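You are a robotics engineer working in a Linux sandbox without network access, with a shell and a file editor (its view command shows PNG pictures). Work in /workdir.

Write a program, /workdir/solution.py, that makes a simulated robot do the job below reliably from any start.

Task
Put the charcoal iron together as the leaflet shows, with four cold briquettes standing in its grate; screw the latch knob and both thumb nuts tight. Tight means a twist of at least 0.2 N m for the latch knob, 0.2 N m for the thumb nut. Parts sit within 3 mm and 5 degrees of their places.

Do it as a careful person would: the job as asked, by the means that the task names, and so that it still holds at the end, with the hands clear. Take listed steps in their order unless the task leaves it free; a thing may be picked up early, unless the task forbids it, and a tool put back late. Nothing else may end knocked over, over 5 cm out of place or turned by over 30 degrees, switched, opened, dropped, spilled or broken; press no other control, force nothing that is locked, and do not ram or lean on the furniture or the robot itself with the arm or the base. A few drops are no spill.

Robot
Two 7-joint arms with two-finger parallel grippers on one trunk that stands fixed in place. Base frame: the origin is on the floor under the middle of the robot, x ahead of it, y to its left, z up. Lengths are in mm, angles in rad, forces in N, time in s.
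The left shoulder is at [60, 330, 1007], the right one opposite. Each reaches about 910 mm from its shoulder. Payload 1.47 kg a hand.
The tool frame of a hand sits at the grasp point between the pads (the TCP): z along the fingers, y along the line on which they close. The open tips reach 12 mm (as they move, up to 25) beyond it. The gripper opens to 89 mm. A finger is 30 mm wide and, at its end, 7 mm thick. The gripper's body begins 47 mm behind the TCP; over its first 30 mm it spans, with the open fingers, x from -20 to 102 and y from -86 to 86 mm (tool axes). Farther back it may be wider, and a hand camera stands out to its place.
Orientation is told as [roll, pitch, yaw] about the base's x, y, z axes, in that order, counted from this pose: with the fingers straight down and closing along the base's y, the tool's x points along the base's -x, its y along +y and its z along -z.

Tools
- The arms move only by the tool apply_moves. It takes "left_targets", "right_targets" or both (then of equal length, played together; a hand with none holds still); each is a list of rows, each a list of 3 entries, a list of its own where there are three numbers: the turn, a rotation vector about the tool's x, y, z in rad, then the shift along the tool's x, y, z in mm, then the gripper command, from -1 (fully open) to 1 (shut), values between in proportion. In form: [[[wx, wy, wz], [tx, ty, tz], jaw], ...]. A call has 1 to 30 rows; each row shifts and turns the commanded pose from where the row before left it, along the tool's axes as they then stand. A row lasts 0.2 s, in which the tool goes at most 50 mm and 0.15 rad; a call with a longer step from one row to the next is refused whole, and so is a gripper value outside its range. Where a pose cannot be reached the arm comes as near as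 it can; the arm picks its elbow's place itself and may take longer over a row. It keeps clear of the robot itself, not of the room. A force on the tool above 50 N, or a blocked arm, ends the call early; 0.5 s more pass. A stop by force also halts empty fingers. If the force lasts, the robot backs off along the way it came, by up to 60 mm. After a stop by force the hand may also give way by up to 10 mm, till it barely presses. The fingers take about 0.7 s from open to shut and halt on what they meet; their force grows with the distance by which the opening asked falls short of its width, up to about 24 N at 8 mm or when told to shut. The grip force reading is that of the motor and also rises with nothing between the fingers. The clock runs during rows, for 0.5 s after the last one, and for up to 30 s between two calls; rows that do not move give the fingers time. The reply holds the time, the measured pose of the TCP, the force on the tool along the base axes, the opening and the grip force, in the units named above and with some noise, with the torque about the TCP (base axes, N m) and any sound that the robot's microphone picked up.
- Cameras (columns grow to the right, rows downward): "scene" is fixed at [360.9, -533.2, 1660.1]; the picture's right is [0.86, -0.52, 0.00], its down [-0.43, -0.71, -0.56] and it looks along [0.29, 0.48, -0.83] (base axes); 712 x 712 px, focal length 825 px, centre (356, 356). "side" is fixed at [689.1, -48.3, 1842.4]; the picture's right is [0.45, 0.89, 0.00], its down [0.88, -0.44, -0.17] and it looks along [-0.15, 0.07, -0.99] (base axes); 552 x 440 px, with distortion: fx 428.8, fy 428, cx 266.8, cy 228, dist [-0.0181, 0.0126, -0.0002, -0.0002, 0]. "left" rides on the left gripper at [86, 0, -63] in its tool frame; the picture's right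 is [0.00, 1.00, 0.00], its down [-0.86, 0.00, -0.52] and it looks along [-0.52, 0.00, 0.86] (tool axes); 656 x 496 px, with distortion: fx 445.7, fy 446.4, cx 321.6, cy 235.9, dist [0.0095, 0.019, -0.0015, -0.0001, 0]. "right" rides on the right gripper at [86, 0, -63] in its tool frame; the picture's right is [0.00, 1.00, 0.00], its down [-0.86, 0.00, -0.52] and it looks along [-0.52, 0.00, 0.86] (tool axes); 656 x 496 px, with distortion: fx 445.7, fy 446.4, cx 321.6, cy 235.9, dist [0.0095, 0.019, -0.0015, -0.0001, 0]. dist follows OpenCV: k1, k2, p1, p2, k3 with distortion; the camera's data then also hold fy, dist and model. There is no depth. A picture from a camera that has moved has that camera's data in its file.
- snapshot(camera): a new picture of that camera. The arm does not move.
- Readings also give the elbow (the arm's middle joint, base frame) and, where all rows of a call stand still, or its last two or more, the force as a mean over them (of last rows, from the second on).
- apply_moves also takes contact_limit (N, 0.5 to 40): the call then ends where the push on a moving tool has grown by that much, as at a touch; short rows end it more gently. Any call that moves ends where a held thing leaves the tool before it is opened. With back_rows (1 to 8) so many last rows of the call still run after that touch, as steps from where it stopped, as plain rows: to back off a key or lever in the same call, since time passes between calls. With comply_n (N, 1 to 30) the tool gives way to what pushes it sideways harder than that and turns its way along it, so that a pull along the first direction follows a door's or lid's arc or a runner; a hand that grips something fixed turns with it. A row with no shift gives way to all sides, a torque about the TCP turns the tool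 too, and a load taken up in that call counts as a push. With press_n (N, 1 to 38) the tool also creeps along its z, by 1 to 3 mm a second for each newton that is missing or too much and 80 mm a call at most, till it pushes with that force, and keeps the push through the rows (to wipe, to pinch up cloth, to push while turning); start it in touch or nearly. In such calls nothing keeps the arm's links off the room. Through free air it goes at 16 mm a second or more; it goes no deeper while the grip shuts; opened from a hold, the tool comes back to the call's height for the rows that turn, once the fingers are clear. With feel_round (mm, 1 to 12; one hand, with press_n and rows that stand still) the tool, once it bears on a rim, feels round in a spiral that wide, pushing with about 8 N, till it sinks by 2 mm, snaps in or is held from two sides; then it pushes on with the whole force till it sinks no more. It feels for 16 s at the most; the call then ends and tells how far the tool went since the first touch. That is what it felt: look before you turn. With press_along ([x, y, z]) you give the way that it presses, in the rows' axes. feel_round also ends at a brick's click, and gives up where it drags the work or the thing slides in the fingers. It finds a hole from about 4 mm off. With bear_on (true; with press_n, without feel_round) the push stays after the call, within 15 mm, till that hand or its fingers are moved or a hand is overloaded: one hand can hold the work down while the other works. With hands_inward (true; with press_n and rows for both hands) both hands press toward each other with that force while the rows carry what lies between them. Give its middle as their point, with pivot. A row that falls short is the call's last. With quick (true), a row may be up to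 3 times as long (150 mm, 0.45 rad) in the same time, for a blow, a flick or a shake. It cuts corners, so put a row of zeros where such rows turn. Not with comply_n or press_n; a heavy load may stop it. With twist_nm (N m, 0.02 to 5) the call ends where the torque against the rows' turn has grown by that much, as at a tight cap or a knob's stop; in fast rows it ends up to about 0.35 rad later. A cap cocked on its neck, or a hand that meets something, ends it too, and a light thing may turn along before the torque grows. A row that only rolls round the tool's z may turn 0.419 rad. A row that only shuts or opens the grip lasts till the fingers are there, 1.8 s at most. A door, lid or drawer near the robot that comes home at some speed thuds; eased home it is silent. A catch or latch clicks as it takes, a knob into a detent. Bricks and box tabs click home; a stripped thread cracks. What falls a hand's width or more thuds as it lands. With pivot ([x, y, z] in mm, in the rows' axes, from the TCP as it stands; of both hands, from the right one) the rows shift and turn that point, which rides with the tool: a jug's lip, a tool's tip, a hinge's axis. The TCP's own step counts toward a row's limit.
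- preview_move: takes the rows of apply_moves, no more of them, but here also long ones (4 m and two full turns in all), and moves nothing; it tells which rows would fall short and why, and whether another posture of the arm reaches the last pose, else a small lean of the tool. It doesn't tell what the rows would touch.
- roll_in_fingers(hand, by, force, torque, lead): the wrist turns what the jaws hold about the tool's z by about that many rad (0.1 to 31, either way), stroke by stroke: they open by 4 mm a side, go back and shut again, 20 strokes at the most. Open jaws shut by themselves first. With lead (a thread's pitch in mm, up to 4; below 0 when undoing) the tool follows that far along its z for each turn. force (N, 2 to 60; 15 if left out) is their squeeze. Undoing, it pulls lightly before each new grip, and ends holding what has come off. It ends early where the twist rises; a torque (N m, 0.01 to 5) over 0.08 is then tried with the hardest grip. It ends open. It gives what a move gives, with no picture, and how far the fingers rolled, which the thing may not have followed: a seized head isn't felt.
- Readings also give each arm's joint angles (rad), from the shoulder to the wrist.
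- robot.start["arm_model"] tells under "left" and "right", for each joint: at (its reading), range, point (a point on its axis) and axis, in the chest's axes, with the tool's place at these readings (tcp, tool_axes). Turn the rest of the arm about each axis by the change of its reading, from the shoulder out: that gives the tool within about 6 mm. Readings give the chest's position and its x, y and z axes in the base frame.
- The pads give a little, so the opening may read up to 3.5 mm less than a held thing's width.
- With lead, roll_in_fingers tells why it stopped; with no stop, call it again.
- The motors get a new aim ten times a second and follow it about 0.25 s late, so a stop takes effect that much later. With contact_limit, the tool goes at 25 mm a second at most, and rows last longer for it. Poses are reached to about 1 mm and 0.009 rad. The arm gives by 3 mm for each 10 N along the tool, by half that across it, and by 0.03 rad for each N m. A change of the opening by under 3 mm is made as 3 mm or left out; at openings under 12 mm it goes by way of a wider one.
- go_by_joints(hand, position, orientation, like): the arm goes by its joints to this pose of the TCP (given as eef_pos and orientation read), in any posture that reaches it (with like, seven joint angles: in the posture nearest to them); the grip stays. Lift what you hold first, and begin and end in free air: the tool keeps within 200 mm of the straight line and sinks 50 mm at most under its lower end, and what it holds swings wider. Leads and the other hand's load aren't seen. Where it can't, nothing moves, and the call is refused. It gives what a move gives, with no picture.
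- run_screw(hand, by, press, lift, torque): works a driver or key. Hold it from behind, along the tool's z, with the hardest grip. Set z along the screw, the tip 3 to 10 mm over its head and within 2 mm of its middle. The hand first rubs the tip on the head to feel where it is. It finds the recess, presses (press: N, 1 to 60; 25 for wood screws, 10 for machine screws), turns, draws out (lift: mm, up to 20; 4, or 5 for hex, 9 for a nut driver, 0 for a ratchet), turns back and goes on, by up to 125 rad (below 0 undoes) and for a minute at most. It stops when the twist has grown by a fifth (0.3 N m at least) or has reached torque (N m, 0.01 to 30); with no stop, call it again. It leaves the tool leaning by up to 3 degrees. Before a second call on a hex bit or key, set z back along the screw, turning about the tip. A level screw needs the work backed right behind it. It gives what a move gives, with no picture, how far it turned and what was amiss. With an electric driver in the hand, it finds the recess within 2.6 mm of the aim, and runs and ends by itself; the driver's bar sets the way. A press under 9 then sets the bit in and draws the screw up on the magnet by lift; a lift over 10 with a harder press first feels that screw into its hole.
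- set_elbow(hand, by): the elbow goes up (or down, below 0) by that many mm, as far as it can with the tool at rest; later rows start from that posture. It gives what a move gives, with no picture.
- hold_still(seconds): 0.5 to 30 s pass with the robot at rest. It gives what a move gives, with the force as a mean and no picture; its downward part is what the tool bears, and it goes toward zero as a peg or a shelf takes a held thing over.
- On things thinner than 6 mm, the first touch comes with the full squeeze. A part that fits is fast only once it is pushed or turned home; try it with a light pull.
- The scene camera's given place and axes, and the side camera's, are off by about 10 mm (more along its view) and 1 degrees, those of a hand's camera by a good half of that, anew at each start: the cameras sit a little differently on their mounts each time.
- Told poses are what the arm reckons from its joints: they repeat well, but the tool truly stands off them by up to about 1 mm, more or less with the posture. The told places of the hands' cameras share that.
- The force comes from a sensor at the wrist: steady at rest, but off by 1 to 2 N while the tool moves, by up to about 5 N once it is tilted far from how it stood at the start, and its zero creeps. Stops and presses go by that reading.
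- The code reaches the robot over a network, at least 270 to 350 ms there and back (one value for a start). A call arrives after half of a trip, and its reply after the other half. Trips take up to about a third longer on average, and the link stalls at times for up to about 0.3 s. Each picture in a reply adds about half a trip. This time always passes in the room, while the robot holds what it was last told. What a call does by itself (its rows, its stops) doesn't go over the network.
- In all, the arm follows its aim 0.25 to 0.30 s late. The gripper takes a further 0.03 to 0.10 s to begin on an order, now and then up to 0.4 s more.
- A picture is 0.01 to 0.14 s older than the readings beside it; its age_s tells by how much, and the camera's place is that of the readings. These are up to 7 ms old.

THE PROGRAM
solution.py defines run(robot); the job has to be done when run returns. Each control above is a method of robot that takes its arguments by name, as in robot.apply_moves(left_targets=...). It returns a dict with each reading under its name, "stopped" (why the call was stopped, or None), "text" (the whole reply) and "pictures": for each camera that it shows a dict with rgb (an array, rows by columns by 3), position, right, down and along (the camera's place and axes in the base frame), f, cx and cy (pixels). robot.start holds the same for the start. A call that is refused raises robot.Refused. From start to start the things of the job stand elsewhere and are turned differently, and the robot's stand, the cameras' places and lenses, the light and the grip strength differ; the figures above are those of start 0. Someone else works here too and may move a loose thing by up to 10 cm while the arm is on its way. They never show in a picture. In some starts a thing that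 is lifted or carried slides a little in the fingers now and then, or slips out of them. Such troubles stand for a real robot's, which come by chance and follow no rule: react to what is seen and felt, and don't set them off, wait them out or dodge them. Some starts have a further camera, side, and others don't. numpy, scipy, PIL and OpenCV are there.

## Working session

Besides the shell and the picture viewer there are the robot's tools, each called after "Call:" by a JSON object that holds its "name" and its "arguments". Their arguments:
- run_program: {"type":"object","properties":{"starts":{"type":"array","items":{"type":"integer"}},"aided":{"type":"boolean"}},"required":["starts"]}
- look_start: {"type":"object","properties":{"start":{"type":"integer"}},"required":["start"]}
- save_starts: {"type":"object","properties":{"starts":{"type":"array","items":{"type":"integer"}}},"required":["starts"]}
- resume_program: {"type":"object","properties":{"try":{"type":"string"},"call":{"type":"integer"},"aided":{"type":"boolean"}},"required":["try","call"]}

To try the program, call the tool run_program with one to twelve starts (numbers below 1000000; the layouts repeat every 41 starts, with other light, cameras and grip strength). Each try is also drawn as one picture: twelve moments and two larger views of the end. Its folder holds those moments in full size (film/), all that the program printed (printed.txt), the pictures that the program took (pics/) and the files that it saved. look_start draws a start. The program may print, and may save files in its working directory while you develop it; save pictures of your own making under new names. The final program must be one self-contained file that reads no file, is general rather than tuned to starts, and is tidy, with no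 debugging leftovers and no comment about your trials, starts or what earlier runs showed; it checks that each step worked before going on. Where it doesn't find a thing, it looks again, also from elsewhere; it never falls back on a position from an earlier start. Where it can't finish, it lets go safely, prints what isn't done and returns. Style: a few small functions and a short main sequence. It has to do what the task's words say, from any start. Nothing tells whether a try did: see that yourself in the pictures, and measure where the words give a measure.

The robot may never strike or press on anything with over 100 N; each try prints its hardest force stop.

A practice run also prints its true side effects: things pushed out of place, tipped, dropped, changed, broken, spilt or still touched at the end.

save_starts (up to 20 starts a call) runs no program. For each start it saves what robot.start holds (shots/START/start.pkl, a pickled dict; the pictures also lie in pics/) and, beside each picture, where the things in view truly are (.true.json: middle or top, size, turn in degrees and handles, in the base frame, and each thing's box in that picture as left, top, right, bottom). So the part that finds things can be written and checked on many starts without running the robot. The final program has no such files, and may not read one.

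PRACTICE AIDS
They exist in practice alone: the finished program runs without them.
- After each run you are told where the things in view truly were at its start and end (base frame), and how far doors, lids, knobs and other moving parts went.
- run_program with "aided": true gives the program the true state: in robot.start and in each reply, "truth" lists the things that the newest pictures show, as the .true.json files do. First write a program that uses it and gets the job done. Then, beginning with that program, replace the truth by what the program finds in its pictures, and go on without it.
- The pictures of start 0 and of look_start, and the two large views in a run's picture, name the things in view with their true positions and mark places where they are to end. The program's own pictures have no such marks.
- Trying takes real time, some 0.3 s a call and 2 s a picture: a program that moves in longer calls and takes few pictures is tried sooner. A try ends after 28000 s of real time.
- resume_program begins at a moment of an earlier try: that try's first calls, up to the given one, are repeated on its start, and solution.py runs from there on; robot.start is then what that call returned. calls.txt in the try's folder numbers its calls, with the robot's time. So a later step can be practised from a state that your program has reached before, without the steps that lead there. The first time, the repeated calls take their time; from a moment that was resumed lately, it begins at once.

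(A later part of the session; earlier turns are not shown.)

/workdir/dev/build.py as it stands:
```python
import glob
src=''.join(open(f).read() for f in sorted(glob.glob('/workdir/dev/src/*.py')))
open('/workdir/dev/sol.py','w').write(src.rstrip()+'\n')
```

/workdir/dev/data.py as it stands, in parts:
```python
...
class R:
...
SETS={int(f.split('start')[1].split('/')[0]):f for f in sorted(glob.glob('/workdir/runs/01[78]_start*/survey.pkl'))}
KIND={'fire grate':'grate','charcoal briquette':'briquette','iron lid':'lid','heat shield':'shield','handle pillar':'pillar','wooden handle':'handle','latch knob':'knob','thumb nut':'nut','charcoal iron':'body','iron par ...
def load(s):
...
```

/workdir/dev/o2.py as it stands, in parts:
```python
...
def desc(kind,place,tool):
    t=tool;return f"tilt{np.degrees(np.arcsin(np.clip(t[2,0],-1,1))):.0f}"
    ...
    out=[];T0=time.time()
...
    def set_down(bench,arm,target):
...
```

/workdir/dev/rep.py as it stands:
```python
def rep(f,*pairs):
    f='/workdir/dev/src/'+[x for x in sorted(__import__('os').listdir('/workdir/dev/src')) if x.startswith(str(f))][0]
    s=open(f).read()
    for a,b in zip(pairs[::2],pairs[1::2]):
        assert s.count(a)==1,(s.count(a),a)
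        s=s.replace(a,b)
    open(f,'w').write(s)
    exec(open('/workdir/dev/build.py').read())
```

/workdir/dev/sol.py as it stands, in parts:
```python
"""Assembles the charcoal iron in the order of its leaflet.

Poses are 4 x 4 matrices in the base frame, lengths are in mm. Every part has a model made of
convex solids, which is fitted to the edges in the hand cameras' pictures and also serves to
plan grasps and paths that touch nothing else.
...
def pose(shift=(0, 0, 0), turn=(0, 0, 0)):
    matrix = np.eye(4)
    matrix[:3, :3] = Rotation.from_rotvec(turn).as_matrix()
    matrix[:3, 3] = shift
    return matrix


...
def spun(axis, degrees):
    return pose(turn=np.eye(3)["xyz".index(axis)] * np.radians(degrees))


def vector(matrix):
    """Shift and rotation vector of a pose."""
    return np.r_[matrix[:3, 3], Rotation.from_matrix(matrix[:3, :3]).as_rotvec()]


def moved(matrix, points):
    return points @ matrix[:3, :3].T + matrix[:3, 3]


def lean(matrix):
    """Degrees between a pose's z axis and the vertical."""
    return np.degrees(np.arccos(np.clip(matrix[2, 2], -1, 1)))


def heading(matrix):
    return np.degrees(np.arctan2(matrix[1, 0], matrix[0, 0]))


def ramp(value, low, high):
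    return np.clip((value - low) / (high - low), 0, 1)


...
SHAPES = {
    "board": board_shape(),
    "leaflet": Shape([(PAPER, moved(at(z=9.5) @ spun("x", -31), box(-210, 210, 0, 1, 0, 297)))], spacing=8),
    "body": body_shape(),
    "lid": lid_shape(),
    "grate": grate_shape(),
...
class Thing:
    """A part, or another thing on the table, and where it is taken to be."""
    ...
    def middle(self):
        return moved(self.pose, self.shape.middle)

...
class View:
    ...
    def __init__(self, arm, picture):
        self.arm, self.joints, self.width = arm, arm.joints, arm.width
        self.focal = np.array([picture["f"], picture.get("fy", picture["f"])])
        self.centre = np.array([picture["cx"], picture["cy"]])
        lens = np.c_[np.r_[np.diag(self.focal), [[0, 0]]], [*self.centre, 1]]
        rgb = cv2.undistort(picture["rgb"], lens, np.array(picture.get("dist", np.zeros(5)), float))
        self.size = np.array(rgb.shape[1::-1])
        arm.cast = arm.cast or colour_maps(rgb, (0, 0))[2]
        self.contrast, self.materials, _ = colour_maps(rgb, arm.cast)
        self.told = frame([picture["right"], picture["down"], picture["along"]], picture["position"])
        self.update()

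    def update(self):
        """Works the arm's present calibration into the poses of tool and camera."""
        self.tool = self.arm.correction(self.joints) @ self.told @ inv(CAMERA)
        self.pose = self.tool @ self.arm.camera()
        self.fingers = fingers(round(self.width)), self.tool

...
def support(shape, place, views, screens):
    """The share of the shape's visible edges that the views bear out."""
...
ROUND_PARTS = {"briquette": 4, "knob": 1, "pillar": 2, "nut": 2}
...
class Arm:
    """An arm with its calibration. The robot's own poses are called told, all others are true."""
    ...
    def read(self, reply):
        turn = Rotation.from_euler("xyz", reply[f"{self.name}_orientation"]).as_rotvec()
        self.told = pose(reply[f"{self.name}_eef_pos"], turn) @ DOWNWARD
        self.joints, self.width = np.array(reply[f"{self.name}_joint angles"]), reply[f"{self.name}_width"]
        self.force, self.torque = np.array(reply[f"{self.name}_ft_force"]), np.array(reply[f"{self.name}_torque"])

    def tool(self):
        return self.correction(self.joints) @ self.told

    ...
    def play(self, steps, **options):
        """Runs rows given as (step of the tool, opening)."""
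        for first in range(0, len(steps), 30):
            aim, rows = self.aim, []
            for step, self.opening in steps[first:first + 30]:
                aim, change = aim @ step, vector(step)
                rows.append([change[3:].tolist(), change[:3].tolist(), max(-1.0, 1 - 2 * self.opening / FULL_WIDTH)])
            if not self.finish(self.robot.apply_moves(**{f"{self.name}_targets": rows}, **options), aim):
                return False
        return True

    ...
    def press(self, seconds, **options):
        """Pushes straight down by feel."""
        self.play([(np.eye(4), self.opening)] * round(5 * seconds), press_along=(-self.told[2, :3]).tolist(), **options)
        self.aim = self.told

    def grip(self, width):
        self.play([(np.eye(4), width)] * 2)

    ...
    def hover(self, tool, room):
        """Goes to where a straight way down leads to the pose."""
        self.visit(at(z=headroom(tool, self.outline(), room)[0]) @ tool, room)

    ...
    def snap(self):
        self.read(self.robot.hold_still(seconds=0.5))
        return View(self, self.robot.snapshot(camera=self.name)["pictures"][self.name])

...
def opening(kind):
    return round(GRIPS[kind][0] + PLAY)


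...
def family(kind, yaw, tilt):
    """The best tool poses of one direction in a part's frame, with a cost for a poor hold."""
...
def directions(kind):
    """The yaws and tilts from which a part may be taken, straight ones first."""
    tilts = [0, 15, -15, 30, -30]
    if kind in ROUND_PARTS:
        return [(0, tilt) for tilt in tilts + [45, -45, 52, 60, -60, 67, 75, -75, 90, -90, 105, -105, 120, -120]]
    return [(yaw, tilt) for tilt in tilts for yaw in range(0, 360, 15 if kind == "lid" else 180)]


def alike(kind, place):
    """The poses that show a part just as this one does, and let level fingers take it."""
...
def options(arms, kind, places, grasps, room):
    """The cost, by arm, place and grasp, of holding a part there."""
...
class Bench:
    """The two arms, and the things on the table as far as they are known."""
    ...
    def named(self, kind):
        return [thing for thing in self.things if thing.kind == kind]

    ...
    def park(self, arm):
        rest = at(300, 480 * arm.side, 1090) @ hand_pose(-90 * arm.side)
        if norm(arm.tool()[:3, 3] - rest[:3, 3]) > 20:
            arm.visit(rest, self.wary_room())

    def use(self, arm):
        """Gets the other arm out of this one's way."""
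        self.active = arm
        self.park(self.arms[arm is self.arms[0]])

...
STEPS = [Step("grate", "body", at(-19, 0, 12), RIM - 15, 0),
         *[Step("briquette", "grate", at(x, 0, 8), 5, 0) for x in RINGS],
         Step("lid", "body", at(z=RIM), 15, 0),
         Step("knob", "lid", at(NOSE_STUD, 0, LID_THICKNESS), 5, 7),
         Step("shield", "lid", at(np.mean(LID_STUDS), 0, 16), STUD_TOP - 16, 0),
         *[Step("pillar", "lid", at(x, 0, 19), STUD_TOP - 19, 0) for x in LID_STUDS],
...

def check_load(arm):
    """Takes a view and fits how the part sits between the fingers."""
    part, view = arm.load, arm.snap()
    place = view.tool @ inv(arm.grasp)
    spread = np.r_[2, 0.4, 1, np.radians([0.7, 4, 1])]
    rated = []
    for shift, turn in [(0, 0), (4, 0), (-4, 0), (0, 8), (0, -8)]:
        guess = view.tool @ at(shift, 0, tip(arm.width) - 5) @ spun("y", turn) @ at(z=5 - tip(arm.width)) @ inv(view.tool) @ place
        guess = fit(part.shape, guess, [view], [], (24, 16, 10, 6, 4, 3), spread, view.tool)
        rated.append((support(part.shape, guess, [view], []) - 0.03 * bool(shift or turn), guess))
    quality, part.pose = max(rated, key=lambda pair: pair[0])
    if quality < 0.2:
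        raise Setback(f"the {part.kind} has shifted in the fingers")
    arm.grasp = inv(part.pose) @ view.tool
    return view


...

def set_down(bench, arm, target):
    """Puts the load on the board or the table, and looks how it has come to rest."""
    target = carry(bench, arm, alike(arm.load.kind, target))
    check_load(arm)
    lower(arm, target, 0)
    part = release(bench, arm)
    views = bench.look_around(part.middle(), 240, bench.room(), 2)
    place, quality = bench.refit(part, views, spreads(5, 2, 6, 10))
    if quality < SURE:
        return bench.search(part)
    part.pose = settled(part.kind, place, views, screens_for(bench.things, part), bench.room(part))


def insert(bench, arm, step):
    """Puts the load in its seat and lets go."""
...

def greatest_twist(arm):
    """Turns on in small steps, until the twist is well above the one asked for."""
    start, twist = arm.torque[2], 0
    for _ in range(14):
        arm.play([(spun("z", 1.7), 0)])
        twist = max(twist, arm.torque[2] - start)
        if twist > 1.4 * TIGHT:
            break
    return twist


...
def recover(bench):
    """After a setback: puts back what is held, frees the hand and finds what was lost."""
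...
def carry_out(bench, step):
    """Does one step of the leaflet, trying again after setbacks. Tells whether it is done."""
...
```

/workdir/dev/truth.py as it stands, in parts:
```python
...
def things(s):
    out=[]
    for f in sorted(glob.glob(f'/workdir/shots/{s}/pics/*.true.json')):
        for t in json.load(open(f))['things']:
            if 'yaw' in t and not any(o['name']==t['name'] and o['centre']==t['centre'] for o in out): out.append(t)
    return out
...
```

```bash
cd /workdir/dev; cat > /tmp/e.py <<'E'
from rep import rep
rep(6,'''Hop = namedtuple("Hop", "cost arm tool target")
NO_HOP = Hop(np.inf, None, None, None)''','''Hop = namedtuple("Hop", "cost arm source grasp target")
NO_HOP = Hop(np.inf, None, None, None, None)''','arms[arm], sources[source] @ grasps[grasp], target)','arms[arm], sources[source], grasps[grasp], target)')
rep(8,'''def pick(bench, arm, part, tool):
    """Takes a part, after a close look at it."""
    grasp, room = inv(part.pose) @ tool, bench.room()
    bench.use(arm)
    arm.grip(opening(part.kind))
    arm.hover(tool, room)
''','''def pick(bench, part, hop):
    """Takes a part, after a close look at it."""
    arm, grasp, part.pose = hop.arm, hop.grasp, hop.source
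    bench.use(arm)
    arm.grip(opening(part.kind))
    arm.hover(part.pose @ grasp, bench.room())
''','pick(bench, hop.arm, part, hop.tool)','pick(bench, part, hop)')
E
PYTHONPATH=. python3 /tmp/e.py
python3 - <<'E'
s=open('o2.py').read()
s=s.replace("""    def pick(bench,arm,part,tool):
        arm.load,arm.grasp=part,inv(part.pose)@tool;bench.things.remove(part)
        out.append(f"{arm.name[0]}{lean(part.pose):.0f}/{desc(0,0,tool)}")""","""    def pick(bench,part,hop):
        arm=hop.arm;arm.load,arm.grasp=part,hop.grasp;bench.things.remove(part)
        t=hop.source@hop.grasp
        out.append(f"{arm.name[0]}{lean(part.pose):.0f}/{np.degrees(np.arcsin(t[2,0])):.0f}/{np.degrees(np.arcsin(hop.grasp[2,0])):.0f}:{hop.cost:.0f}")""")
open('o2.py','w').write(s)
E
cat > d6.py <<'E'
from data import *
s=19
d=pickle.load(open(SETS[s],'rb'));r=R();r.start=d['start']
b=Bench(r);c,th=pickle.load(open(f'/tmp/all{s}.pkl','rb'));b.things=[Thing(*x) for x in th];b.table=b.things[0].pose[2,3]-12
for t in b.things: print(t.kind,t.middle(),round(lean(t.pose)),t.pose[:3,2])
k=b.named('knob')[0];room=b.room(k)
H=b.room().heights[0];m=k.middle().astype(int)
im=np.clip((H[m[0]-150:m[0]+150,m[1]+750:m[1]+1050]-735)*3,0,255).astype(np.uint8)
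cv2.imwrite('/tmp/a.png',cv2.resize(im[::-1,::-1],None,fx=2,fy=2,interpolation=0))
for yaw,tilt in directions('knob'):
    g,h=family('knob',yaw,tilt)
    if len(g): print(tilt,options(b.arms,'knob',alike('knob',k.pose),g,room).min(2).ravel())
E
python3 d6.py
```

```text
board [560.07   0.25 751.55] 0 [ 0. -0.  1.]
body [564.89   2.37 794.41] 0 [ 0. -0.  1.]
lid [ 485.04 -295.59  800.19] 0 [0. 0. 1.]
grate [468.29 269.84 775.67] 0 [0. 0. 1.]
shield [ 604.9  -289.72  762.73] 0 [ 0. -0.  1.]
handle [ 693.97 -304.77  763.66] 0 [-0.  0.  1.]
leaflet [843.59  -9.37 876.18] 0 [-0. -0.  1.]
briquette [544.8  406.46 771.61] 0 [-0. -0.  1.]
briquette [686.12 421.7  771.58] 0 [-0. -0.  1.]
briquette [751.49 108.75 759.42] 67 [0.92 0.01 0.4 ]
briquette [432.92 149.14 771.71] 0 [0. 0. 1.]
knob [573.79 175.6  766.15] 87 [1.   0.03 0.05]
pillar [686.25 -48.79 774.09] 0 [-0.  0.  1.]
pillar [582.03 362.34 774.08] 0 [-0. -0.  1.]
nut [ 384.78 -237.94  746.54] 0 [ 0. -0.  1.]
nut [456.07  -6.69 758.61] 0 [-0.  0.  1.]
0 [inf inf inf inf]
15 [inf inf inf inf]
-15 [inf inf inf inf]
30 [inf inf inf inf]
-30 [inf inf inf inf]
45 [inf inf inf inf]
-45 [inf inf inf inf]
52 [inf inf inf inf]
60 [inf inf inf inf]
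-60 [inf inf inf inf]
67 [inf inf inf inf]
75 [inf inf inf inf]
-75 [inf inf inf inf]
90 [inf inf inf inf]
-90 [inf inf inf inf]
105 [inf inf inf inf]
-105 [inf inf inf inf]
120 [inf inf inf inf]
-120 [inf inf inf inf]
```

View /tmp/a.png

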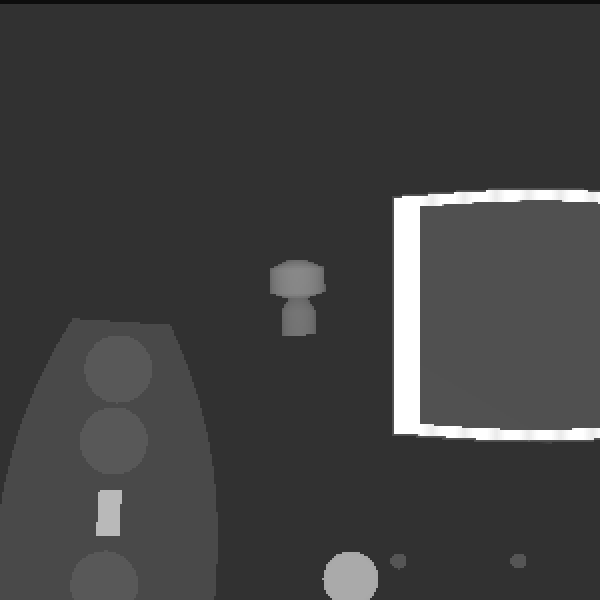

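```bash
cd /workdir/dev; cat > /tmp/e.py <<'E'
from rep import rep
rep(6,'''    return np.array([end @ spun("z", yaw) for end in ends for yaw in (0, 180)])''','''    return np.array([end @ spun("z", yaw + roll) for end in ends for yaw in (0, 180) for roll in (0, 8, -8, 17, -17)])''',
'''and let level fingers take it."""''','''and let about level fingers take it."""''',
'''3 * ramp(gaps, 2.5, 0.3)), (len(arms), 1, 1))''','''3 * ramp(gaps, 2.5, 0.3) + 14 * np.abs(tools[..., 2, 1])), (len(arms), 1, 1))''')
E
PYTHONPATH=. python3 /tmp/e.py
export OMP_NUM_THREADS=1 OPENBLAS_NUM_THREADS=1; (timeout 500 python3 o2.py 1 2 4 5 7 9 > /tmp/a1.txt 2>&1 & timeout 500 python3 o2.py 13 17 19 21 26 30 > /tmp/a2.txt 2>&1; wait); cat /tmp/a1.txt /tmp/a2.txt | sed -E 's#\| [a-z]{2} [lr]0/-?0/-?0:[0-6] c[0-3] ##g'
```

```text
1 16 | br r88/61/-30:13 c2 | kn r89/14/-75:8 c1 wr55 | pi l89/-14/75:10 c1 wl85 wr85
2 12 | br r88/62/-30:8 c1 | br r88/62/-30:8 c2 | kn l89/59/-30:7 c1 wr55 wr85 wl85
4 17 | kn l89/59/-30:7 c1 wl55 | sh r0/-15/-15:4 c0 | pi l88/-17/75:9 c1 | ha r0/15/15:2 c0 | nu r0/15/15:4 c1 wl85 | nu l29/16/45:13 c0 wl85
5 9 | gr l7/0/-0:2 c0 | kn r91/-1/90:12 c1 wr55 wl85 wr85
7 21 | br r63/27/-90:28 >(345,-78) l90/60/-30:6 c2 [10s] | kn l90/15/75:13 c2 wr55 wl85 | nu r61/-46/15:6 c0 wr85
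9 11 | br r88/58/-30:7 c1 | kn r89/-22/67:6 c0 wr55 wr85 | nu l0/-15/-15:4 c0 wr85
13 15 | br r87/-41/52:11 c6 | kn l90/60/-30:6 c1 wr55 | nu l58/43/-15:6 c0 wr85 | nu r55/10/-45:9 c1 wl85
17 10 | kn r90/60/-30:5 c0 wr55 wr85 | nu r59/-44/15:6 c0 wr85
19 20 | br l67/23/-90:28 >(408,195) r90/60/-30:6 c1 [9s] | kn l87/-12/75:13 c0 wl55 wl85 wl85
21 13 | br l0/15/15:2 c0 | br r89/46/-45:10 >(505,156) r0/-0/-0:3 c2 | kn r90/-30/60:10 c0 wr55 wl85 wr85
26 26 | br l89/61/-30:6 c2 | br l88/47/-45:7 >(425,-20) r0/-0/-0:0 c0 [9s] | br l70/20/90:29 >(480,220) r90/75/-15:5 c1 | kn r91/-1/90:12 c1 wl55 wl85 wr85
30 37 | br r88/-17/75:12 >(425,56) r0/-0/-0:0 c0 [11s] | br r88/32/-60:27 >(482,81) l90/60/-30:5 c2 [11s] | kn r90/-23/67:11 c0 wr55 | pi r90/-23/67:10 c1 wr85 | nu l57/-42/15:5 c0 wr85
```

```bash
cd /workdir/dev; cat > /tmp/e.py <<'E'
from rep import rep
rep(8,'''def run(robot):
    bench = Bench(robot)
    bench.survey()
    for step in STEPS:
        if not carry_out(bench, step):
            print(f"Not done: {step.kind}")
            break
    for arm in bench.arms:
        bench.park(arm)''','''def clear_hands(bench):
    """Puts down whatever is still held, and moves both arms away."""
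    for _ in range(3):
        try:
            if bench.active.load or bench.active.opening == 0:
                recover(bench)
            for arm in bench.arms:
                bench.park(arm)
            return
        except Setback as setback:
            print(f"Setback: {setback}.")


def run(robot):
    bench, remaining = Bench(robot), list(STEPS)
    try:
        bench.survey()
        while remaining and carry_out(bench, remaining[0]):
            remaining.pop(0)
    except Setback as setback:
        print(f"Setback: {setback}.")
    clear_hands(bench)
    print(f"Not done: {', '.join(step.kind for step in remaining)}." if remaining else "The iron is put together.")''')
E
PYTHONPATH=. python3 /tmp/e.py
cat > wrap.py <<'E'
"dev wrapper: logs calls, compares with the truth, saves states and views"
import sys,pickle,time,os,traceback,json
import numpy as np,cv2
sys.path.insert(0,'/workdir/dev')
import sol
from sol import *
KIND={'fire grate':'grate','charcoal briquette':'briquette','iron lid':'lid','heat shield':'shield','handle pillar':'pillar','wooden handle':'handle','latch knob':'knob','thumb nut':'nut','charcoal iron':'body','iron parts board':'board','iron leaflet':'leaflet'}
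np.set_printoptions(precision=1,suppress=True,linewidth=200)
class G: n=0;t=0;truth=[];bench=None;views=[];depth=0;last=None;pic=0
def log(*a):
    print(f'[{G.n} {G.t:.0f}s]'+' '*G.depth,*a,file=G.f,flush=True)
class Proxy:
    def __init__(s,r): s.r=r;s.start=r.start;s.Refused=r.Refused
    def __getattr__(s,name):
        def call(**k):
            try: r=getattr(s.r,name)(**k)
            except s.r.Refused as e:
                G.n+=1;log('. REFUSED',name,str(e)[:150]);raise
            G.n+=1;G.t=r.get('time',G.t)
            if name=='snapshot':
                tr=r.get('truth') or [];G.truth=tr if isinstance(tr,list) else tr['things'];G.last=r['pictures'][k['camera']];G.pic+=1
            else:
                G.reply=r
                h=k.get('hand') or ('left' if 'left_targets' in k else 'right' if 'right_targets' in k else None)
                if h:
                    o={a:b for a,b in k.items() if a not in('left_targets','right_targets','hand','position','orientation','like','press_along')}
                    known=set(r)|{'time'};extra=[l for l in r['text'].split('\n') if l.split(':')[0].strip() not in known and l.strip()]
                    log('.',name[:5],h[0],len(k.get(h+'_targets',[])),o or '','p',np.array(r[h+'_eef_pos']),'w',r[h+'_width'],'F',np.array(r[h+'_ft_force']),'Tz',r[h+'_torque'][2],'STOP '+r['stopped'] if r['stopped'] else '',{a:r[a] for a in r if 'sound' in a or 'heard' in a} or '',' | '.join(extra)[:260])
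            return r
        return call
def err(t):
    c=[x for x in G.truth if KIND.get(x['name'])==t.kind]
    if not c: return 'n/a'
    m=t.middle();o=min(c,key=lambda x:norm(x['centre']-m))
    return f"est{m} lean{lean(t.pose):.1f} err{m-o['centre']} tilt{o['tilt']}"+(f" dyaw{(heading(t.pose)-o['yaw']+90)%180-90:.1f}" if t.kind not in ROUND_PARTS else '')
def wrap(owner,name,after=None,before=None):
    f=getattr(owner,name)
    def g(*a,**k):
        log('>',name,before(*a) if before else '');G.depth+=1
        try: r=f(*a,**k)
        except Setback as e:
            G.depth-=1;log('! SETBACK',name,e);raise
        G.depth-=1
        if after: log('<',name,after(r,*a))
        return r
    setattr(owner,name,g)
def state(b):
    return dict(n=G.n,things=[(t.kind,t.pose,t.loose) for t in b.things],table=b.table,active=b.arms.index(b.active),reply={k:v for k,v in G.reply.items() if k not in('pictures','truth')},
      arms=[dict(calibration=a.calibration.copy(),cast=a.cast,aim=a.aim,opening=a.opening) for a in b.arms],start=G.start)
def main(robot,resume=None,until=None):
    G.f=open('log.txt','w');p=Proxy(robot);t0=time.time()
    snap=Arm.snap
    def snap2(a):
        v=snap(a);b=G.bench;pic={k:x for k,x in G.last.items() if k!='rgb'}
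        G.views.append(dict(n=G.n,name=a.name,pic=pic,joints=a.joints,width=a.width,cal=a.calibration.copy(),cast=a.cast,truth=G.truth,things=[(t.kind,t.pose) for t in b.things],load=a.load and (a.load.kind,a.grasp)))
        log('. snap',a.name,len(G.views)-1);return v
    Arm.snap=snap2
    init=Bench.__init__
    def init2(b,r): init(b,r);G.bench=b
    Bench.__init__=init2
    refit=Bench.refit
    def refit2(b,t,*a,**k):
        place,q=refit(b,t,*a,**k);log('= refit',t.kind,f'q{q:.2f}','moved',moved(place,t.shape.middle)-t.middle(),err(Thing(t.kind,place)));return place,q
    Bench.refit=refit2
    cand=sol.candidates
    def cand2(kind,*a):
        r=cand(kind,*a);log('= candidates',kind,[(round(float(q),2),str(moved(x,SHAPES[kind].middle)),round(lean(x))) for q,x in r]);return r
    sol.candidates=cand2
    wrap(sol,'pick',before=lambda b,t,h:f"{t.kind} {h.arm.name} cost{h.cost:.1f} at{t.middle()} lean{lean(t.pose):.0f} grasp{h.grasp[:3,3]} tilt{np.degrees(np.arcsin(h.grasp[2,0])):.0f}")
    g0={}
    def bl(a,*r): g0[0]=a.grasp;return ''
    wrap(sol,'check_load',before=bl,after=lambda r,a,*x:f"slid{vector(inv(g0[0])@a.grasp)*[1,1,1,57,57,57]} q{support(a.load.shape,a.load.pose,[r],[]):.2f} "+err(a.load))
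    wrap(sol,'lower',after=lambda r,a,t,e,*x:f"{r} off{(a.tool()@inv(a.grasp)-t)[:3,3]}")
    wrap(sol,'greatest_twist',after=lambda r,*a:r)
    wrap(sol,'regrip',after=lambda r,*a:r)
    wrap(sol,'sits',after=lambda r,*a:r)
    for n in('release','set_down','insert','screw','recover','carry','clear_hands'): wrap(sol,n)
    for n in('search','survey','tour'): wrap(Bench,n)
    co=sol.carry_out
    def co2(b,step):
        k=[i for i,s in enumerate(ALL) if s is step][0]
        pickle.dump(state(b),open(f'state{k}.pkl','wb'));log(f'==== STEP {k} {step.kind} real {time.time()-t0:.0f}')
        return co(b,step)
    sol.carry_out=co2;ALL=list(STEPS)
    try:
        if resume:
            s=pickle.load(open(resume,'rb'));G.start=s['start'];p.start={**s['start'],**s['reply']};G.n=s['n'];G.reply=s['reply'];k=int(resume.split('state')[1][:-4])
            def survey(b):
                b.things=[Thing(x,y) for x,y,_ in s['things']];b.table=s['table'];b.active=b.arms[s['active']]
                for t,x in zip(b.things,s['things']): t.loose=x[2]
                for a,x in zip(b.arms,s['arms']): a.__dict__.update(x)
            Bench.survey=survey;sol.STEPS=ALL[k:until]
        else: G.start={k:v for k,v in robot.start.items() if k not in('pictures','truth')};sol.STEPS=ALL[:until]
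        sol.run(p)
    except Exception: log(traceback.format_exc());print(traceback.format_exc()[-700:])
    finally:
        pickle.dump(dict(start=G.start,views=G.views),open('views.pkl','wb'));print(f'calls {G.n} robot {G.t:.0f}s real {time.time()-t0:.0f}s')
E
cat > ../solution.py <<'E'
import sys; sys.path.insert(0,'/workdir/dev')
import wrap
def run(robot): wrap.main(robot)
E
python3 -c "import wrap"; tail -5 ../runs/018_start1/calls.txt; ls ../runs/018_start1/pics | head -5
```

```text
87 132.6 s snapshot
88 135.7 s go_by_joints
89 137.1 s hold_still
90 137.4 s snapshot
91 140.4 s go_by_joints
000_left.json
000_left.png
000_right.json
000_right.png
000_scene.json
```

Call:
{"name": "run_program", "arguments": {"starts": [5,2], "aided": true}}

```text
start 5: the program ran to its end; ended at 746 s after 416 calls; force stops 0; side effects: none; picture: runs/019_start5/film.png
truly, at the start (base frame, mm): fire grate middle [613.0, 433.0, 769.0], turned -178.0 degrees; charcoal briquette middle [581.0, 321.0, 772.0], turned 25.0 degrees; charcoal briquette middle [367.0, 167.0, 760.0], turned -168.0 degrees; charcoal briquette middle [666.0, 168.0, 772.0], turned 148.0 degrees; charcoal briquette middle [481.0, 126.0, 772.0], turned 10.0 degrees; iron lid middle [485.0, -345.0, 801.0], turned -90.0 degrees; heat shield middle [605.0, -340.0, 762.0], turned -90.0 degrees; handle pillar middle [585.0, 252.0, 774.0], turned 49.0 degrees; handle pillar middle [438.0, 134.0, 774.0], turned -105.0 degrees; wooden handle middle [698.0, -315.0, 763.0], turned 94.0 degrees; latch knob middle [378.0, -51.0, 754.0], turned 160.0 degrees; thumb nut middle [459.0, -11.0, 759.0], turned -153.0 degrees; thumb nut middle [672.0, -105.0, 759.0], turned 159.0 degrees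; charcoal iron middle [565.0, -48.0, 794.0], turned -90.0 degrees; iron parts board middle [560.0, -50.0, 752.0], turned -90.0 degrees
truly, at the end (base frame, mm): fire grate middle [565.0, -30.0, 787.0], turned -90.0 degrees; charcoal briquette middle [564.0, -100.0, 792.0], turned -127.0 degrees; charcoal briquette middle [565.0, 9.0, 792.0], turned 43.0 degrees; charcoal briquette middle [565.0, 45.0, 792.0], turned -106.0 degrees; charcoal briquette middle [565.0, -64.0, 792.0], turned 112.0 degrees; iron lid middle [565.0, -49.0, 871.0], turned -90.0 degrees; heat shield middle [605.0, -340.0, 762.0], turned -90.0 degrees; handle pillar middle [585.0, 252.0, 774.0], turned 49.0 degrees; handle pillar middle [438.0, 134.0, 774.0], turned -105.0 degrees; wooden handle middle [698.0, -315.0, 763.0], turned 94.0 degrees; latch knob middle [643.0, -320.0, 771.0], turned 100.0 degrees; thumb nut middle [459.0, -11.0, 759.0], turned -153.0 degrees; thumb nut middle [672.0, -105.0, 759.0], turned 159.0 degrees
Setback: the knob is not between the fingers.
Setback: the knob is not between the fingers.
Setback: the knob is not between the fingers.
Setback: the knob is not between the fingers.
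Setback: the knob is not between the fingers.
Setback: the knob is not between the fingers.
Setback: the knob is not between the fingers.
Setback: the knob is not between the fingers.
Setback: the knob is not between the fingers.
Setback: the knob is not between the fingers.
Not done: knob, shield, pillar, pillar, handle, nut, nut.
calls 416 robot 746s real 776s

start 2: the program ran to its end; ended at 1482 s after 866 calls; force stops 0; side effects: none; picture: runs/019_start2/film.png
truly, at the start (base frame, mm): fire grate middle [441.0, 236.0, 775.0], turned -14.0 degrees; charcoal briquette middle [415.0, 68.0, 772.0], turned -54.0 degrees; charcoal briquette middle [700.0, 208.0, 754.0], turned 87.0 degrees; charcoal briquette middle [647.0, -40.0, 772.0], turned -179.0 degrees; charcoal briquette middle [709.0, 141.0, 754.0], turned 87.0 degrees; iron lid middle [435.0, -395.0, 801.0], turned -90.0 degrees; heat shield middle [555.0, -390.0, 762.0], turned -90.0 degrees; handle pillar middle [409.0, -225.0, 774.0], turned -169.0 degrees; handle pillar middle [321.0, 104.0, 762.0], turned 47.0 degrees; wooden handle middle [635.0, -202.0, 763.0], turned 69.0 degrees; latch knob middle [328.0, -199.0, 754.0], turned -54.0 degrees; thumb nut middle [324.0, -351.0, 747.0], turned -51.0 degrees; thumb nut middle [534.0, 65.0, 759.0], turned 12.0 degrees; charcoal iron middle [515.0, -98.0, 794.0], turned -90.0 degrees; iron parts board middle [510.0, -100.0, 752.0], turned -90.0 degrees
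truly, at the end (base frame, mm): fire grate middle [511.0, -83.0, 787.0], turned -92.0 degrees; charcoal briquette middle [513.0, -8.0, 792.0], turned -169.0 degrees; charcoal briquette middle [509.0, -152.0, 792.0], turned -136.0 degrees; charcoal briquette middle [512.0, -44.0, 792.0], turned 1.0 degrees; charcoal briquette middle [510.0, -117.0, 792.0], turned 87.0 degrees; iron lid middle [512.0, -99.0, 871.0], turned -92.0 degrees; heat shield middle [555.0, -390.0, 762.0], turned -90.0 degrees; handle pillar middle [409.0, -225.0, 774.0], turned -169.0 degrees; handle pillar middle [321.0, 104.0, 762.0], turned 47.0 degrees; wooden handle middle [635.0, -202.0, 763.0], turned 69.0 degrees; latch knob middle [508.0, -189.0, 843.0], turned -147.0 degrees; thumb nut middle [324.0, -351.0, 747.0], turned -51.0 degrees; thumb nut middle [534.0, 65.0, 759.0], turned 12.0 degrees; charcoal iron middle [511.0, -100.0, 794.0], turned -92.0 degrees; iron parts board middle [510.0, -100.0, 752.0], turned -90.0 degrees
Setback: the briquette cannot be set down as it is held.
Setback: the briquette cannot be set down as it is held.
Setback: the briquette slipped out.
Setback: the knob is not in its seat.
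Setback: the knob slipped out.
Setback: not found: knob.
Traceback (most recent call last):
  File "/workdir/dev/wrap.py", line 94, in main
    sol.run(p)
    ~~~~~~~^^^
  File "/workdir/dev/sol.py", line 1402, in run
    while remaining and carry_out(bench, remaining[0]):
                        ~~~~~~~~~^^^^^^^^^^^^^^^^^^^^^
  File "/workdir/dev/wrap.py", line 83, in co2
    return co(b,step)
  File "/workdir/dev/sol.py", line 1370, in carry_out
    part = part or insert(bench, fetch(bench, step), step)
                                 ~~~~~^^^^^^^^^^^^^
  File "/workdir/dev/sol.py", line 1334, in fetch
    if min(hop.cost for hop, *_ in hops) > 16:
       ~~~^^^^^^^^^^^^^^^^^^^^^^^^^^^^^^
ValueError: min() iterable argument is empty

calls 866 robot 1482s real 1701s
```

```bash
cd /workdir; L=runs/019_start5/log.txt; grep -n "==== STEP" $L; sed -n "$(grep -n 'STEP 0' $L | cut -d: -f1),$(grep -n 'STEP 2' $L | cut -d: -f1)p" $L | cut -c1-250
```

```text
74:[88 139s] ==== STEP 0 grate real 147
116:[119 220s] ==== STEP 1 briquette real 231
158:[150 273s] ==== STEP 2 briquette real 289
198:[179 325s] ==== STEP 3 briquette real 348
241:[211 377s] ==== STEP 4 briquette real 407
286:[245 436s] ==== STEP 5 lid real 471
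332:[280 503s] ==== STEP 6 knob real 556
[88 139s] ==== STEP 0 grate real 147
[88 139s] > pick grate left cost1.8 at[613.4 433.8 770.9] lean7 grasp[-2.2  0.  48.2] tilt-0
[89 166s]  . apply l 2  p [ 625.   128.1 1078.3] w 22.1 F [1.5 0.3 1.2] Tz -0.08   
[90 168s]  . go_by l 0  p [615.  437.3 844.3] w 22.1 F [-0.3  0.5  0.4] Tz 0.0   
[92 170s]  . snap left 26
[92 170s]  = refit grate q0.60 moved [ 0.4 -0.3  0.3] est[613.7 433.6 771.1] lean6.5 err[0.7 0.6 2.1] tilt7 dyaw0.4
[93 172s]  . apply l 1  p [616.2 436.5 834.7] w 22.1 F [-0.2  0.4  0.7] Tz 0.01   
[94 174s]  . apply l 8 {'contact_limit': 6} p [615.2 437.2 794.4] w 22.1 F [-0.4  0.6  0.3] Tz 0.01   
[95 176s]  . apply l 2  p [615.4 437.1 794.8] w 12.0 F [-0.4 -0.2  1. ] Tz -0.09   
[96 178s]  . apply l 5  p [615.  437.5 844.2] w 12.0 F [-0.3  0.5 -4.7] Tz 0.0   
[96 178s]  > check_load 
[98 179s]   . snap left 27
[98 179s]  < check_load slid[-0.6 -0.2  0.  -0.1  0.3  0.1] q0.56 est[613.8 434.  820.5] lean6.4 err[0.8 0.  2.5] tilt6 dyaw0.4
[98 179s] > insert 
[98 179s]  > carry 
[99 181s]   . go_by l 0  p [615.3 437.7 883.6] w 12.0 F [-0.3  0.4 -4.7] Tz 0.0   
[100 184s]   . go_by l 0  p [641.6 204.1 910.8] w 12.0 F [-0.3  0.4 -4.7] Tz 0.02   
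[101 186s]   . go_by l 0  p [564.7 -28.5 938.4] w 12.0 F [-0.1  0.4 -4.7] Tz 0.0   
[102 188s]   . go_by l 0  p [565.4 -28.3 897. ] w 12.0 F [-0.2  0.3 -5. ] Tz 0.0   
[102 188s]  > check_load 
[104 189s]   . snap left 28
[104 189s]  < check_load slid[ 0.4 -0.2 -0.  -0.1 -0.2 -0.1] q0.63 est[565.3 -30.4 874. ] lean0.3 err[0.3 0.6 3. ] tilt0 dyaw-0.2
[104 189s]  = refit body q0.00 moved [0. 0. 0.] est[565.1 -47.3 795.5] lean0.1 err[0.1 0.7 1.5] tilt0 dyaw0.0
[104 189s]  > lower 
[105 191s]   . apply l 2  p [564.9 -28.1 873. ] w 12.0 F [-0.1  0.5 -4.8] Tz 0.01   
[106 193s]   . apply l 6 {'contact_limit': 4} p [564.9 -27.9 858.5] w 12.0 F [ 0.   0.2 -4.9] Tz 0.0   
[107 199s]   . apply l 24 {'press_n': 6, 'comply_n': 2} p [565.7 -27.7 812.9] w 12.0 F [ 2.7 -0.5  1.6] Tz 0.01   
[107 199s]  < lower True off[ 0.7 -0.2  0.2]
[107 199s]  > release 
[108 201s]   . apply l 2  p [564.8 -27.4 813.2] w 19.6 F [-0.2  0.4  0.3] Tz 0.0   
[109 203s]   . apply l 5  p [564.7 -27.5 860. ] w 19.6 F [-0.2  0.5 -0.1] Tz 0.0   
[109 203s] > sits 
[110 205s]  . apply l 2  p [564.8 -27.6 860.1] w 88.5 F [-0.1  0.6 -0.1] Tz -0.01   
[111 207s]  . go_by l 0  p [567.   -8.5 978.4] w 88.5 F [ 0.   0.6 -0.1] Tz 0.01   
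[113 208s]  . snap left 29
[114 211s]  . go_by l 0  p [561.6 -15.4 974.3] w 88.5 F [-0.1  0.2 -0.2] Tz 0.0   
[115 214s]  . go_by l 0  p [555.6 -21.9 974.2] w 88.5 F [-0.2  0.5 -0.2] Tz 0.01   
[116 216s]  . go_by l 0  p [550.5 -29.3 975.1] w 88.5 F [-0.2  0.2  0. ] Tz 0.01   
[117 218s]  . go_by l 0  p [545.4 -36.2 977.9] w 88.5 F [-0.6  0.1  0.3] Tz 0.01   
[119 220s]  . snap left 30
[119 220s]  = refit grate q0.59 moved [-1.2  0.6  0.9] est[564.5 -29.6 790.2] lean0.5 err[-0.5  0.4  3.2] tilt0 dyaw-0.2
[119 220s] < sits True
[119 220s] ==== STEP 1 briquette real 231
[119 220s] > pick briquette left cost0.8 at[665.7 168.5 773.1] lean0 grasp[ 7.  0. 39.] tilt-0
[120 223s]  . apply l 2  p [545.5 -36.2 977.9] w 38.9 F [-0.5  0.1  0.2] Tz 0.01   
[121 225s]  . go_by l 0  p [618.6  59.4 907. ] w 38.9 F [-0.3  0.2  0.2] Tz 0.0   
[122 228s]  . go_by l 0  p [659.1 171.1 840.9] w 38.9 F [-0.1  0.4  0.3] Tz 0.0   
[124 229s]  . snap left 31
[124 229s]  = refit briquette q0.65 moved [ 0.4 -0.3 -0.3] est[666.1 168.2 772.8] lean0.0 err[0.1 0.2 0.8] tilt0
[125 231s]  . apply l 1  p [659.8 170.7 830.6] w 38.9 F [-0.2  0.2  0.2] Tz 0.0   
[126 234s]  . apply l 9 {'contact_limit': 6} p [659.9 170.5 791.4] w 38.9 F [-0.1  0.4  0.2] Tz 0.01   
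[127 235s]  . apply l 2  p [659.9 170.6 791.7] w 27.2 F [-0.2  0.6  0.5] Tz 0.0   
[128 237s]  . apply l 5  p [659.3 170.4 841.8] w 27.2 F [-0.1  0.4 -0.1] Tz 0.01   
[128 237s]  > check_load 
[130 239s]   . snap left 32
[130 239s]  < check_load slid[ 3.  -0.2 -1.4  0.  -2.3 -0. ] q0.65 est[664.2 168.5 821.9] lean2.4 err[-0.8  0.5 -0.1] tilt0
[130 239s] > insert 
[130 239s]  > carry 
[131 241s]   . go_by l 0  p [659.4 169.1 882.6] w 27.2 F [-0.1  0.5  0.1] Tz 0.0   
[132 243s]   . go_by l 0  p [617.  100.2 907.2] w 27.2 F [0.1 0.4 0.2] Tz 0.0   
[133 245s]   . go_by l 0  p [564.3  40.1 928. ] w 27.2 F [-0.2  0.5  0. ] Tz 0.02   
[134 247s]   . go_by l 0  p [564.6  41.4 887.8] w 27.2 F [-0.2  0.4 -0.1] Tz 0.01   
[134 247s]  > check_load 
[136 248s]   . snap left 33
[136 248s]  < check_load slid[-0.5 -0.   0.4  0.   0.3 -0. ] q0.49 est[564.6  45.3 868.6] lean0.5 err[-0.4 -0.7  0.6] tilt2
[136 248s]  = refit grate q0.65 moved [-0.3  0.8 -0. ] est[564.3 -28.8 790.2] lean0.5 err[-0.7  1.2  3.2] tilt0 dyaw-0.1
[136 248s]  > lower 
[137 250s]   . apply l 5  p [564.4  41.5 824.4] w 27.2 F [0.  0.5 0.1] Tz 0.02   
[138 253s]   . apply l 5 {'contact_limit': 4} p [564.5  41.  812.3] w 27.2 F [0.1 0.3 0.9] Tz 0.01 STOP stopped in row 5 (left hand): the force on the tool changed by as much as was asked; the commanded pose now lies on the row's line, as far along a
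[138 253s]  < lower True off[ 0.2 -0.7 -1.2]
[138 253s]  > release 
[139 254s]   . apply l 2  p [564.5  41.  812.3] w 36.1 F [0.  0.5 0.3] Tz 0.01   
[140 256s]   . apply l 5  p [564.3  40.9 863.3] w 36.1 F [-0.5  0.5  0.4] Tz 0.01   
[140 256s] > sits 
[141 258s]  . apply l 2  p [564.2  41.  862.5] w 88.8 F [-0.1  0.4  0.2] Tz 0.01   
[142 260s]  . go_by l 0  p [565.6  52.6 941.4] w 88.8 F [0.1 0.4 0.2] Tz 0.02   
[144 261s]  . snap left 34
[145 264s]  . go_by l 0  p [562.6  51.5 938.3] w 88.8 F [0.1 0.6 0. ] Tz 0.02   
[146 267s]  . go_by l 0  p [560.6  48.6 937.8] w 88.8 F [-0.2  0.7 -0.1] Tz 0.02   
[147 269s]  . go_by l 0  p [559.1  46.2 938.3] w 88.8 F [-0.4  0.4  0. ] Tz 0.01   
[148 272s]  . go_by l 0  p [557.7  42.6 941.1] w 88.8 F [-0.6  0.2  0.4] Tz 0.01   
[150 273s]  . snap left 35
[150 273s]  = refit briquette q0.51 moved [-0.2  0.5  0.9] est[564.5  45.4 793.7] lean0.3 err[-0.5  0.4  1.7] tilt0
[150 273s] < sits True
[150 273s] ==== STEP 2 briquette real 289
```

```bash
cd /workdir; cat > dev/lg <<'E'
#!/bin/bash
# lg RUN from to : log lines by call number
awk -v a=$2 -v b=$3 '{n=substr($1,2)+0; if (n>=a && n<=b) print}' /workdir/runs/$1/log.txt | grep -v -e 'go_by' -e '\. snap' | sed -E "s/stopped in (row [0-9]+) \([a-z]+ hand\): /\1 /; s/ by as much as was asked.*//; s/\{'contact_limit': ([0-9.]+)\}/cl\1/; s/ +/ /g; s/\. apply/./" | cut -c1-${4:-200}
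E
chmod +x dev/lg; dev/lg 019_start5 245 335
```

```text
[245 436s] = refit briquette q0.55 moved [-0.1 -0.2 0.8] est[564.1 -99.8 793.7] lean0.1 err[0.1 0.2 1.7] tilt0
[245 436s] < sits True
[245 436s] ==== STEP 5 lid real 471
[245 436s] > pick lid right cost1.5 at[ 485.3 -345.5 802.4] lean0 grasp[-30.5 -0. 31.7] tilt-0
[248 447s] . r 2 p [ 300.2 -479.6 1089. ] w 35.6 F [0. 0.1 0.4] Tz 0.0 
[254 458s] = refit lid q0.62 moved [-0.2 0.6 0.2] est[ 485.1 -344.9 802.6] lean0.0 err[0.1 0.1 1.6] tilt0 dyaw0.2
[255 459s] . r 1 p [ 484.3 -313.4 824.3] w 35.6 F [0.3 0.5 0.3] Tz 0.0 
[256 462s] . r 9 cl6 p [ 484.2 -313.6 783.3] w 35.6 F [0.3 0.4 0.2] Tz 0.01 
[257 464s] . r 2 p [ 484.1 -313.7 783.5] w 23.2 F [0.1 0. 0.5] Tz 0.02 
[258 466s] . r 5 p [ 483.9 -314.2 833.2] w 23.2 F [-0.1 -0.2 -6. ] Tz 0.01 
[258 466s] > check_load 
[260 467s] < check_load slid[ 0.6 0.1 0.1 -0.1 -0.2 -0.1] q0.49 est[ 485.1 -345.1 852.1] lean0.2 err[0.1 0.9 1.1] tilt0 dyaw0.3
[260 467s] > insert 
[260 467s] > carry 
[263 474s] > check_load 
[265 475s] < check_load slid[ 0.3 0.2 0.1 0.3 -0.5 0.7] q0.55 est[565.3 -49. 921.1] lean0.8 err[-0.7 0. 1.1] tilt1 dyaw-0.2
[265 475s] = refit body q0.00 moved [0. 0. 0.] est[565.1 -47.3 795.5] lean0.1 err[0.1 0.7 1.5] tilt0 dyaw0.0
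[265 475s] > lower 
[266 478s] . r 2 p [564.1 -16.9 874.3] w 23.2 F [ 0.3 -0.1 -5.7] Tz 0.01 
[267 480s] . r 5 cl4 p [564.6 -17.1 859.7] w 23.2 F [-0.7 -0.1 -3.2] Tz 0.05 
[268 482s] . r 10 {'press_n': 6, 'comply_n': 2} p [564.5 -17.1 853.6] w 23.2 F [-0.9 -0.3 3. ] Tz -0.04 
[268 482s] < lower True off[0.4 0.2 0.8]
[268 482s] > release 
[269 485s] . r 2 p [563.6 -17.6 853.4] w 31.9 F [0.2 0.1 0. ] Tz 0.0 
[270 487s] . r 5 p [564.6 -17.3 901.2] w 31.9 F [0.4 0.2 0.1] Tz -0.01 
[270 487s] > sits 
[271 489s] . r 2 p [564.6 -17.1 901. ] w 88.8 F [0.2 0. 0.5] Tz -0.01 
[280 503s] = refit lid q0.60 moved [-0.2 -0.3 1.4] est[565.2 -49.2 874.1] lean0.2 err[ 0.2 -0.2 3.1] tilt0 dyaw0.2
[280 503s] < sits True
[280 503s] ==== STEP 6 knob real 556
[280 503s] > pick knob right cost12.7 at[377.4 -50.9 755.1] lean92 grasp[25. 0. 27.] tilt90
[281 507s] . r 2 p [ 555.2 -74.4 1079.8] w 38.9 F [ 0.3 -0.1 0.1] Tz -0.02 
[284 511s] = refit knob q0.66 moved [ 0.2 -0.2 -0.1] est[377.6 -51.1 755.1] lean92.1 err[-0.4 -0.1 1.1] tilt90
[285 513s] . r 1 p [385.4 -54. 818.5] w 38.9 F [ 0. -0.7 0.4] Tz 0.0 
[286 515s] . r 9 cl6 p [386.3 -54.2 778.6] w 38.9 F [0.3 0. 0.3] Tz 0.0 
[287 517s] . r 2 p [386.2 -54.3 778.5] w 26.9 F [0.4 0.2 0.3] Tz 0.0 
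[288 519s] . r 5 p [386.2 -53.8 829. ] w 26.9 F [ 0.2 -0.1 -0.7] Tz 0.0 
[288 519s] > check_load 
[290 520s] < check_load slid[ 2.2 -0. 0. 0. -1. 0.6] q0.64 est[377. -50.4 804.9] lean91.1 err[-0. 0.6 0.9] tilt90
[290 520s] > insert 
[290 520s] > carry 
[294 531s] > check_load 
[296 532s] < check_load slid[ 1.2 0.1 0.1 0. -2. 0.3] q0.58 est[ 565.9 -137.4 904.2] lean2.0 err[-0.1 0.6 0.2] tilt1
[296 532s] = refit lid q0.51 moved [ 0.7 -1.4 -0.1] est[565.9 -50.7 874. ] lean0.2 err[ 0.9 -1.7 3. ] tilt0 dyaw0.2
[296 532s] > lower 
[297 534s] . r 3 p [ 578.7 -160.1 875.9] w 26.9 F [-0.3 0.3 0.1] Tz -0.02 
[298 536s] . r 5 cl4 p [ 578.7 -160. 865.8] w 26.9 F [-0.7 1.1 0.6] Tz -0.05 STOP row 5 the force on the tool changed
[298 536s] < lower True off[0.4 0.4 1.2]
[298 536s] > release 
[299 538s] . r 2 p [ 578.7 -160. 865.8] w 35.6 F [-1. 0.7 0.4] Tz -0.08 
[300 540s] . r 5 p [ 578.6 -159.9 915.6] w 35.6 F [-0.8 0.5 -0.1] Tz -0.08 
[300 540s] > screw 
[301 541s] . r 2 p [ 578.6 -159.9 915.6] w 38.9 F [-0.6 0.7 0. ] Tz -0.03 
[309 556s] = refit knob q0.07 moved [-0. -0.2 -0. ] est[ 566.6 -139.3 855. ] lean0.1 err[-76.4 180.7 84. ] tilt156
[310 559s] . r 10 cl6 p [ 565.1 -139.2 874.7] w 38.9 F [ 0.3 -0.2 0. ] Tz 0.0 
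[310 559s] > regrip 
[311 561s] . r 2 p [ 565.2 -139.2 874.8] w 38.9 F [ 0.2 -0.2 -0.2] Tz 0.0 
[312 563s] . r 8 p [ 566.2 -139.3 874.5] w 38.9 F [0.4 0. 0.1] Tz 0.0 
[313 564s] . r 1 p [ 566.2 -139.1 874.7] w 38.9 F [0.3 0.1 0.2] Tz 0.0 
[314 566s] . r 2 p [ 566.2 -139.1 874.7] w 0.0 F [0.3 0. 0.2] Tz 0.0 
[314 566s] ! SETBACK regrip the knob is not between the fingers
[314 566s] ! SETBACK screw the knob is not between the fingers
[314 566s] > recover 
[315 568s] . r 2 p [ 566.2 -139.1 874.7] w 10.9 F [0.5 0.1 0.2] Tz 0.0 
[316 570s] . r 5 p [ 565.7 -139.3 924.8] w 10.9 F [ 0.2 -0.1 -0.1] Tz -0.01 
[316 570s] > screw 
[317 572s] . r 2 p [ 565.7 -139.4 924.5] w 38.9 F [0.4 0. 0. ] Tz -0.01 
[320 575s] = refit knob q0.07 moved [ 0. 0. -0.] est[ 566.7 -139.1 855. ] lean0.1 err[-76.3 180.9 84. ] tilt156
[321 579s] . r 10 cl6 p [ 565.8 -139.3 874.3] w 38.9 F [0.3 0. 0. ] Tz -0.01 
[321 579s] > regrip 
[322 580s] . r 2 p [ 565.8 -139.3 874.6] w 38.9 F [ 0.1 0. -0.1] Tz -0.01 
[323 582s] . r 8 p [ 565.7 -139.1 874.7] w 38.9 F [0.2 0.1 0. ] Tz -0.01 
[324 584s] . r 1 p [ 565.8 -139.2 874.8] w 38.9 F [ 0.2 -0.1 0.3] Tz -0.01 
[325 585s] . r 2 p [ 565.8 -139.2 874.8] w 0.0 F [ 0.2 -0.1 -0.1] Tz -0.01 
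[325 585s] ! SETBACK regrip the knob is not between the fingers
[325 585s] ! SETBACK screw the knob is not between the fingers
[325 585s] > recover 
[326 587s] . r 2 p [ 565.8 -139.2 874.8] w 10.9 F [0.3 0. 0.2] Tz -0.01 
[327 589s] . r 5 p [ 565.5 -139.4 924.7] w 10.9 F [ 0.2 -0.1 0.1] Tz -0.02 
[327 589s] > screw 
[328 591s] . r 2 p [ 565.5 -139.4 924.4] w 38.9 F [0.2 0. 0. ] Tz -0.02 
[331 595s] = refit knob q0.07 moved [-0.1 0. -0. ] est[ 566.6 -139.2 855. ] lean0.1 err[-76.4 180.8 84. ] tilt156
[332 598s] . r 10 cl6 p [ 565.6 -139.1 874.6] w 38.9 F [ 0.3 -0.1 0. ] Tz -0.01 
[332 598s] > regrip 
[333 599s] . r 2 p [ 565.6 -139.1 874.7] w 38.9 F [0.2 0.1 0. ] Tz -0.01 
[334 602s] . r 8 p [ 565.6 -138.9 874.8] w 38.9 F [ 0. -0.1 0. ] Tz -0.02 
[335 603s] . r 1 p [ 565.7 -139. 874.7] w 38.9 F [ 0.4 -0.2 0. ] Tz -0.01 
```

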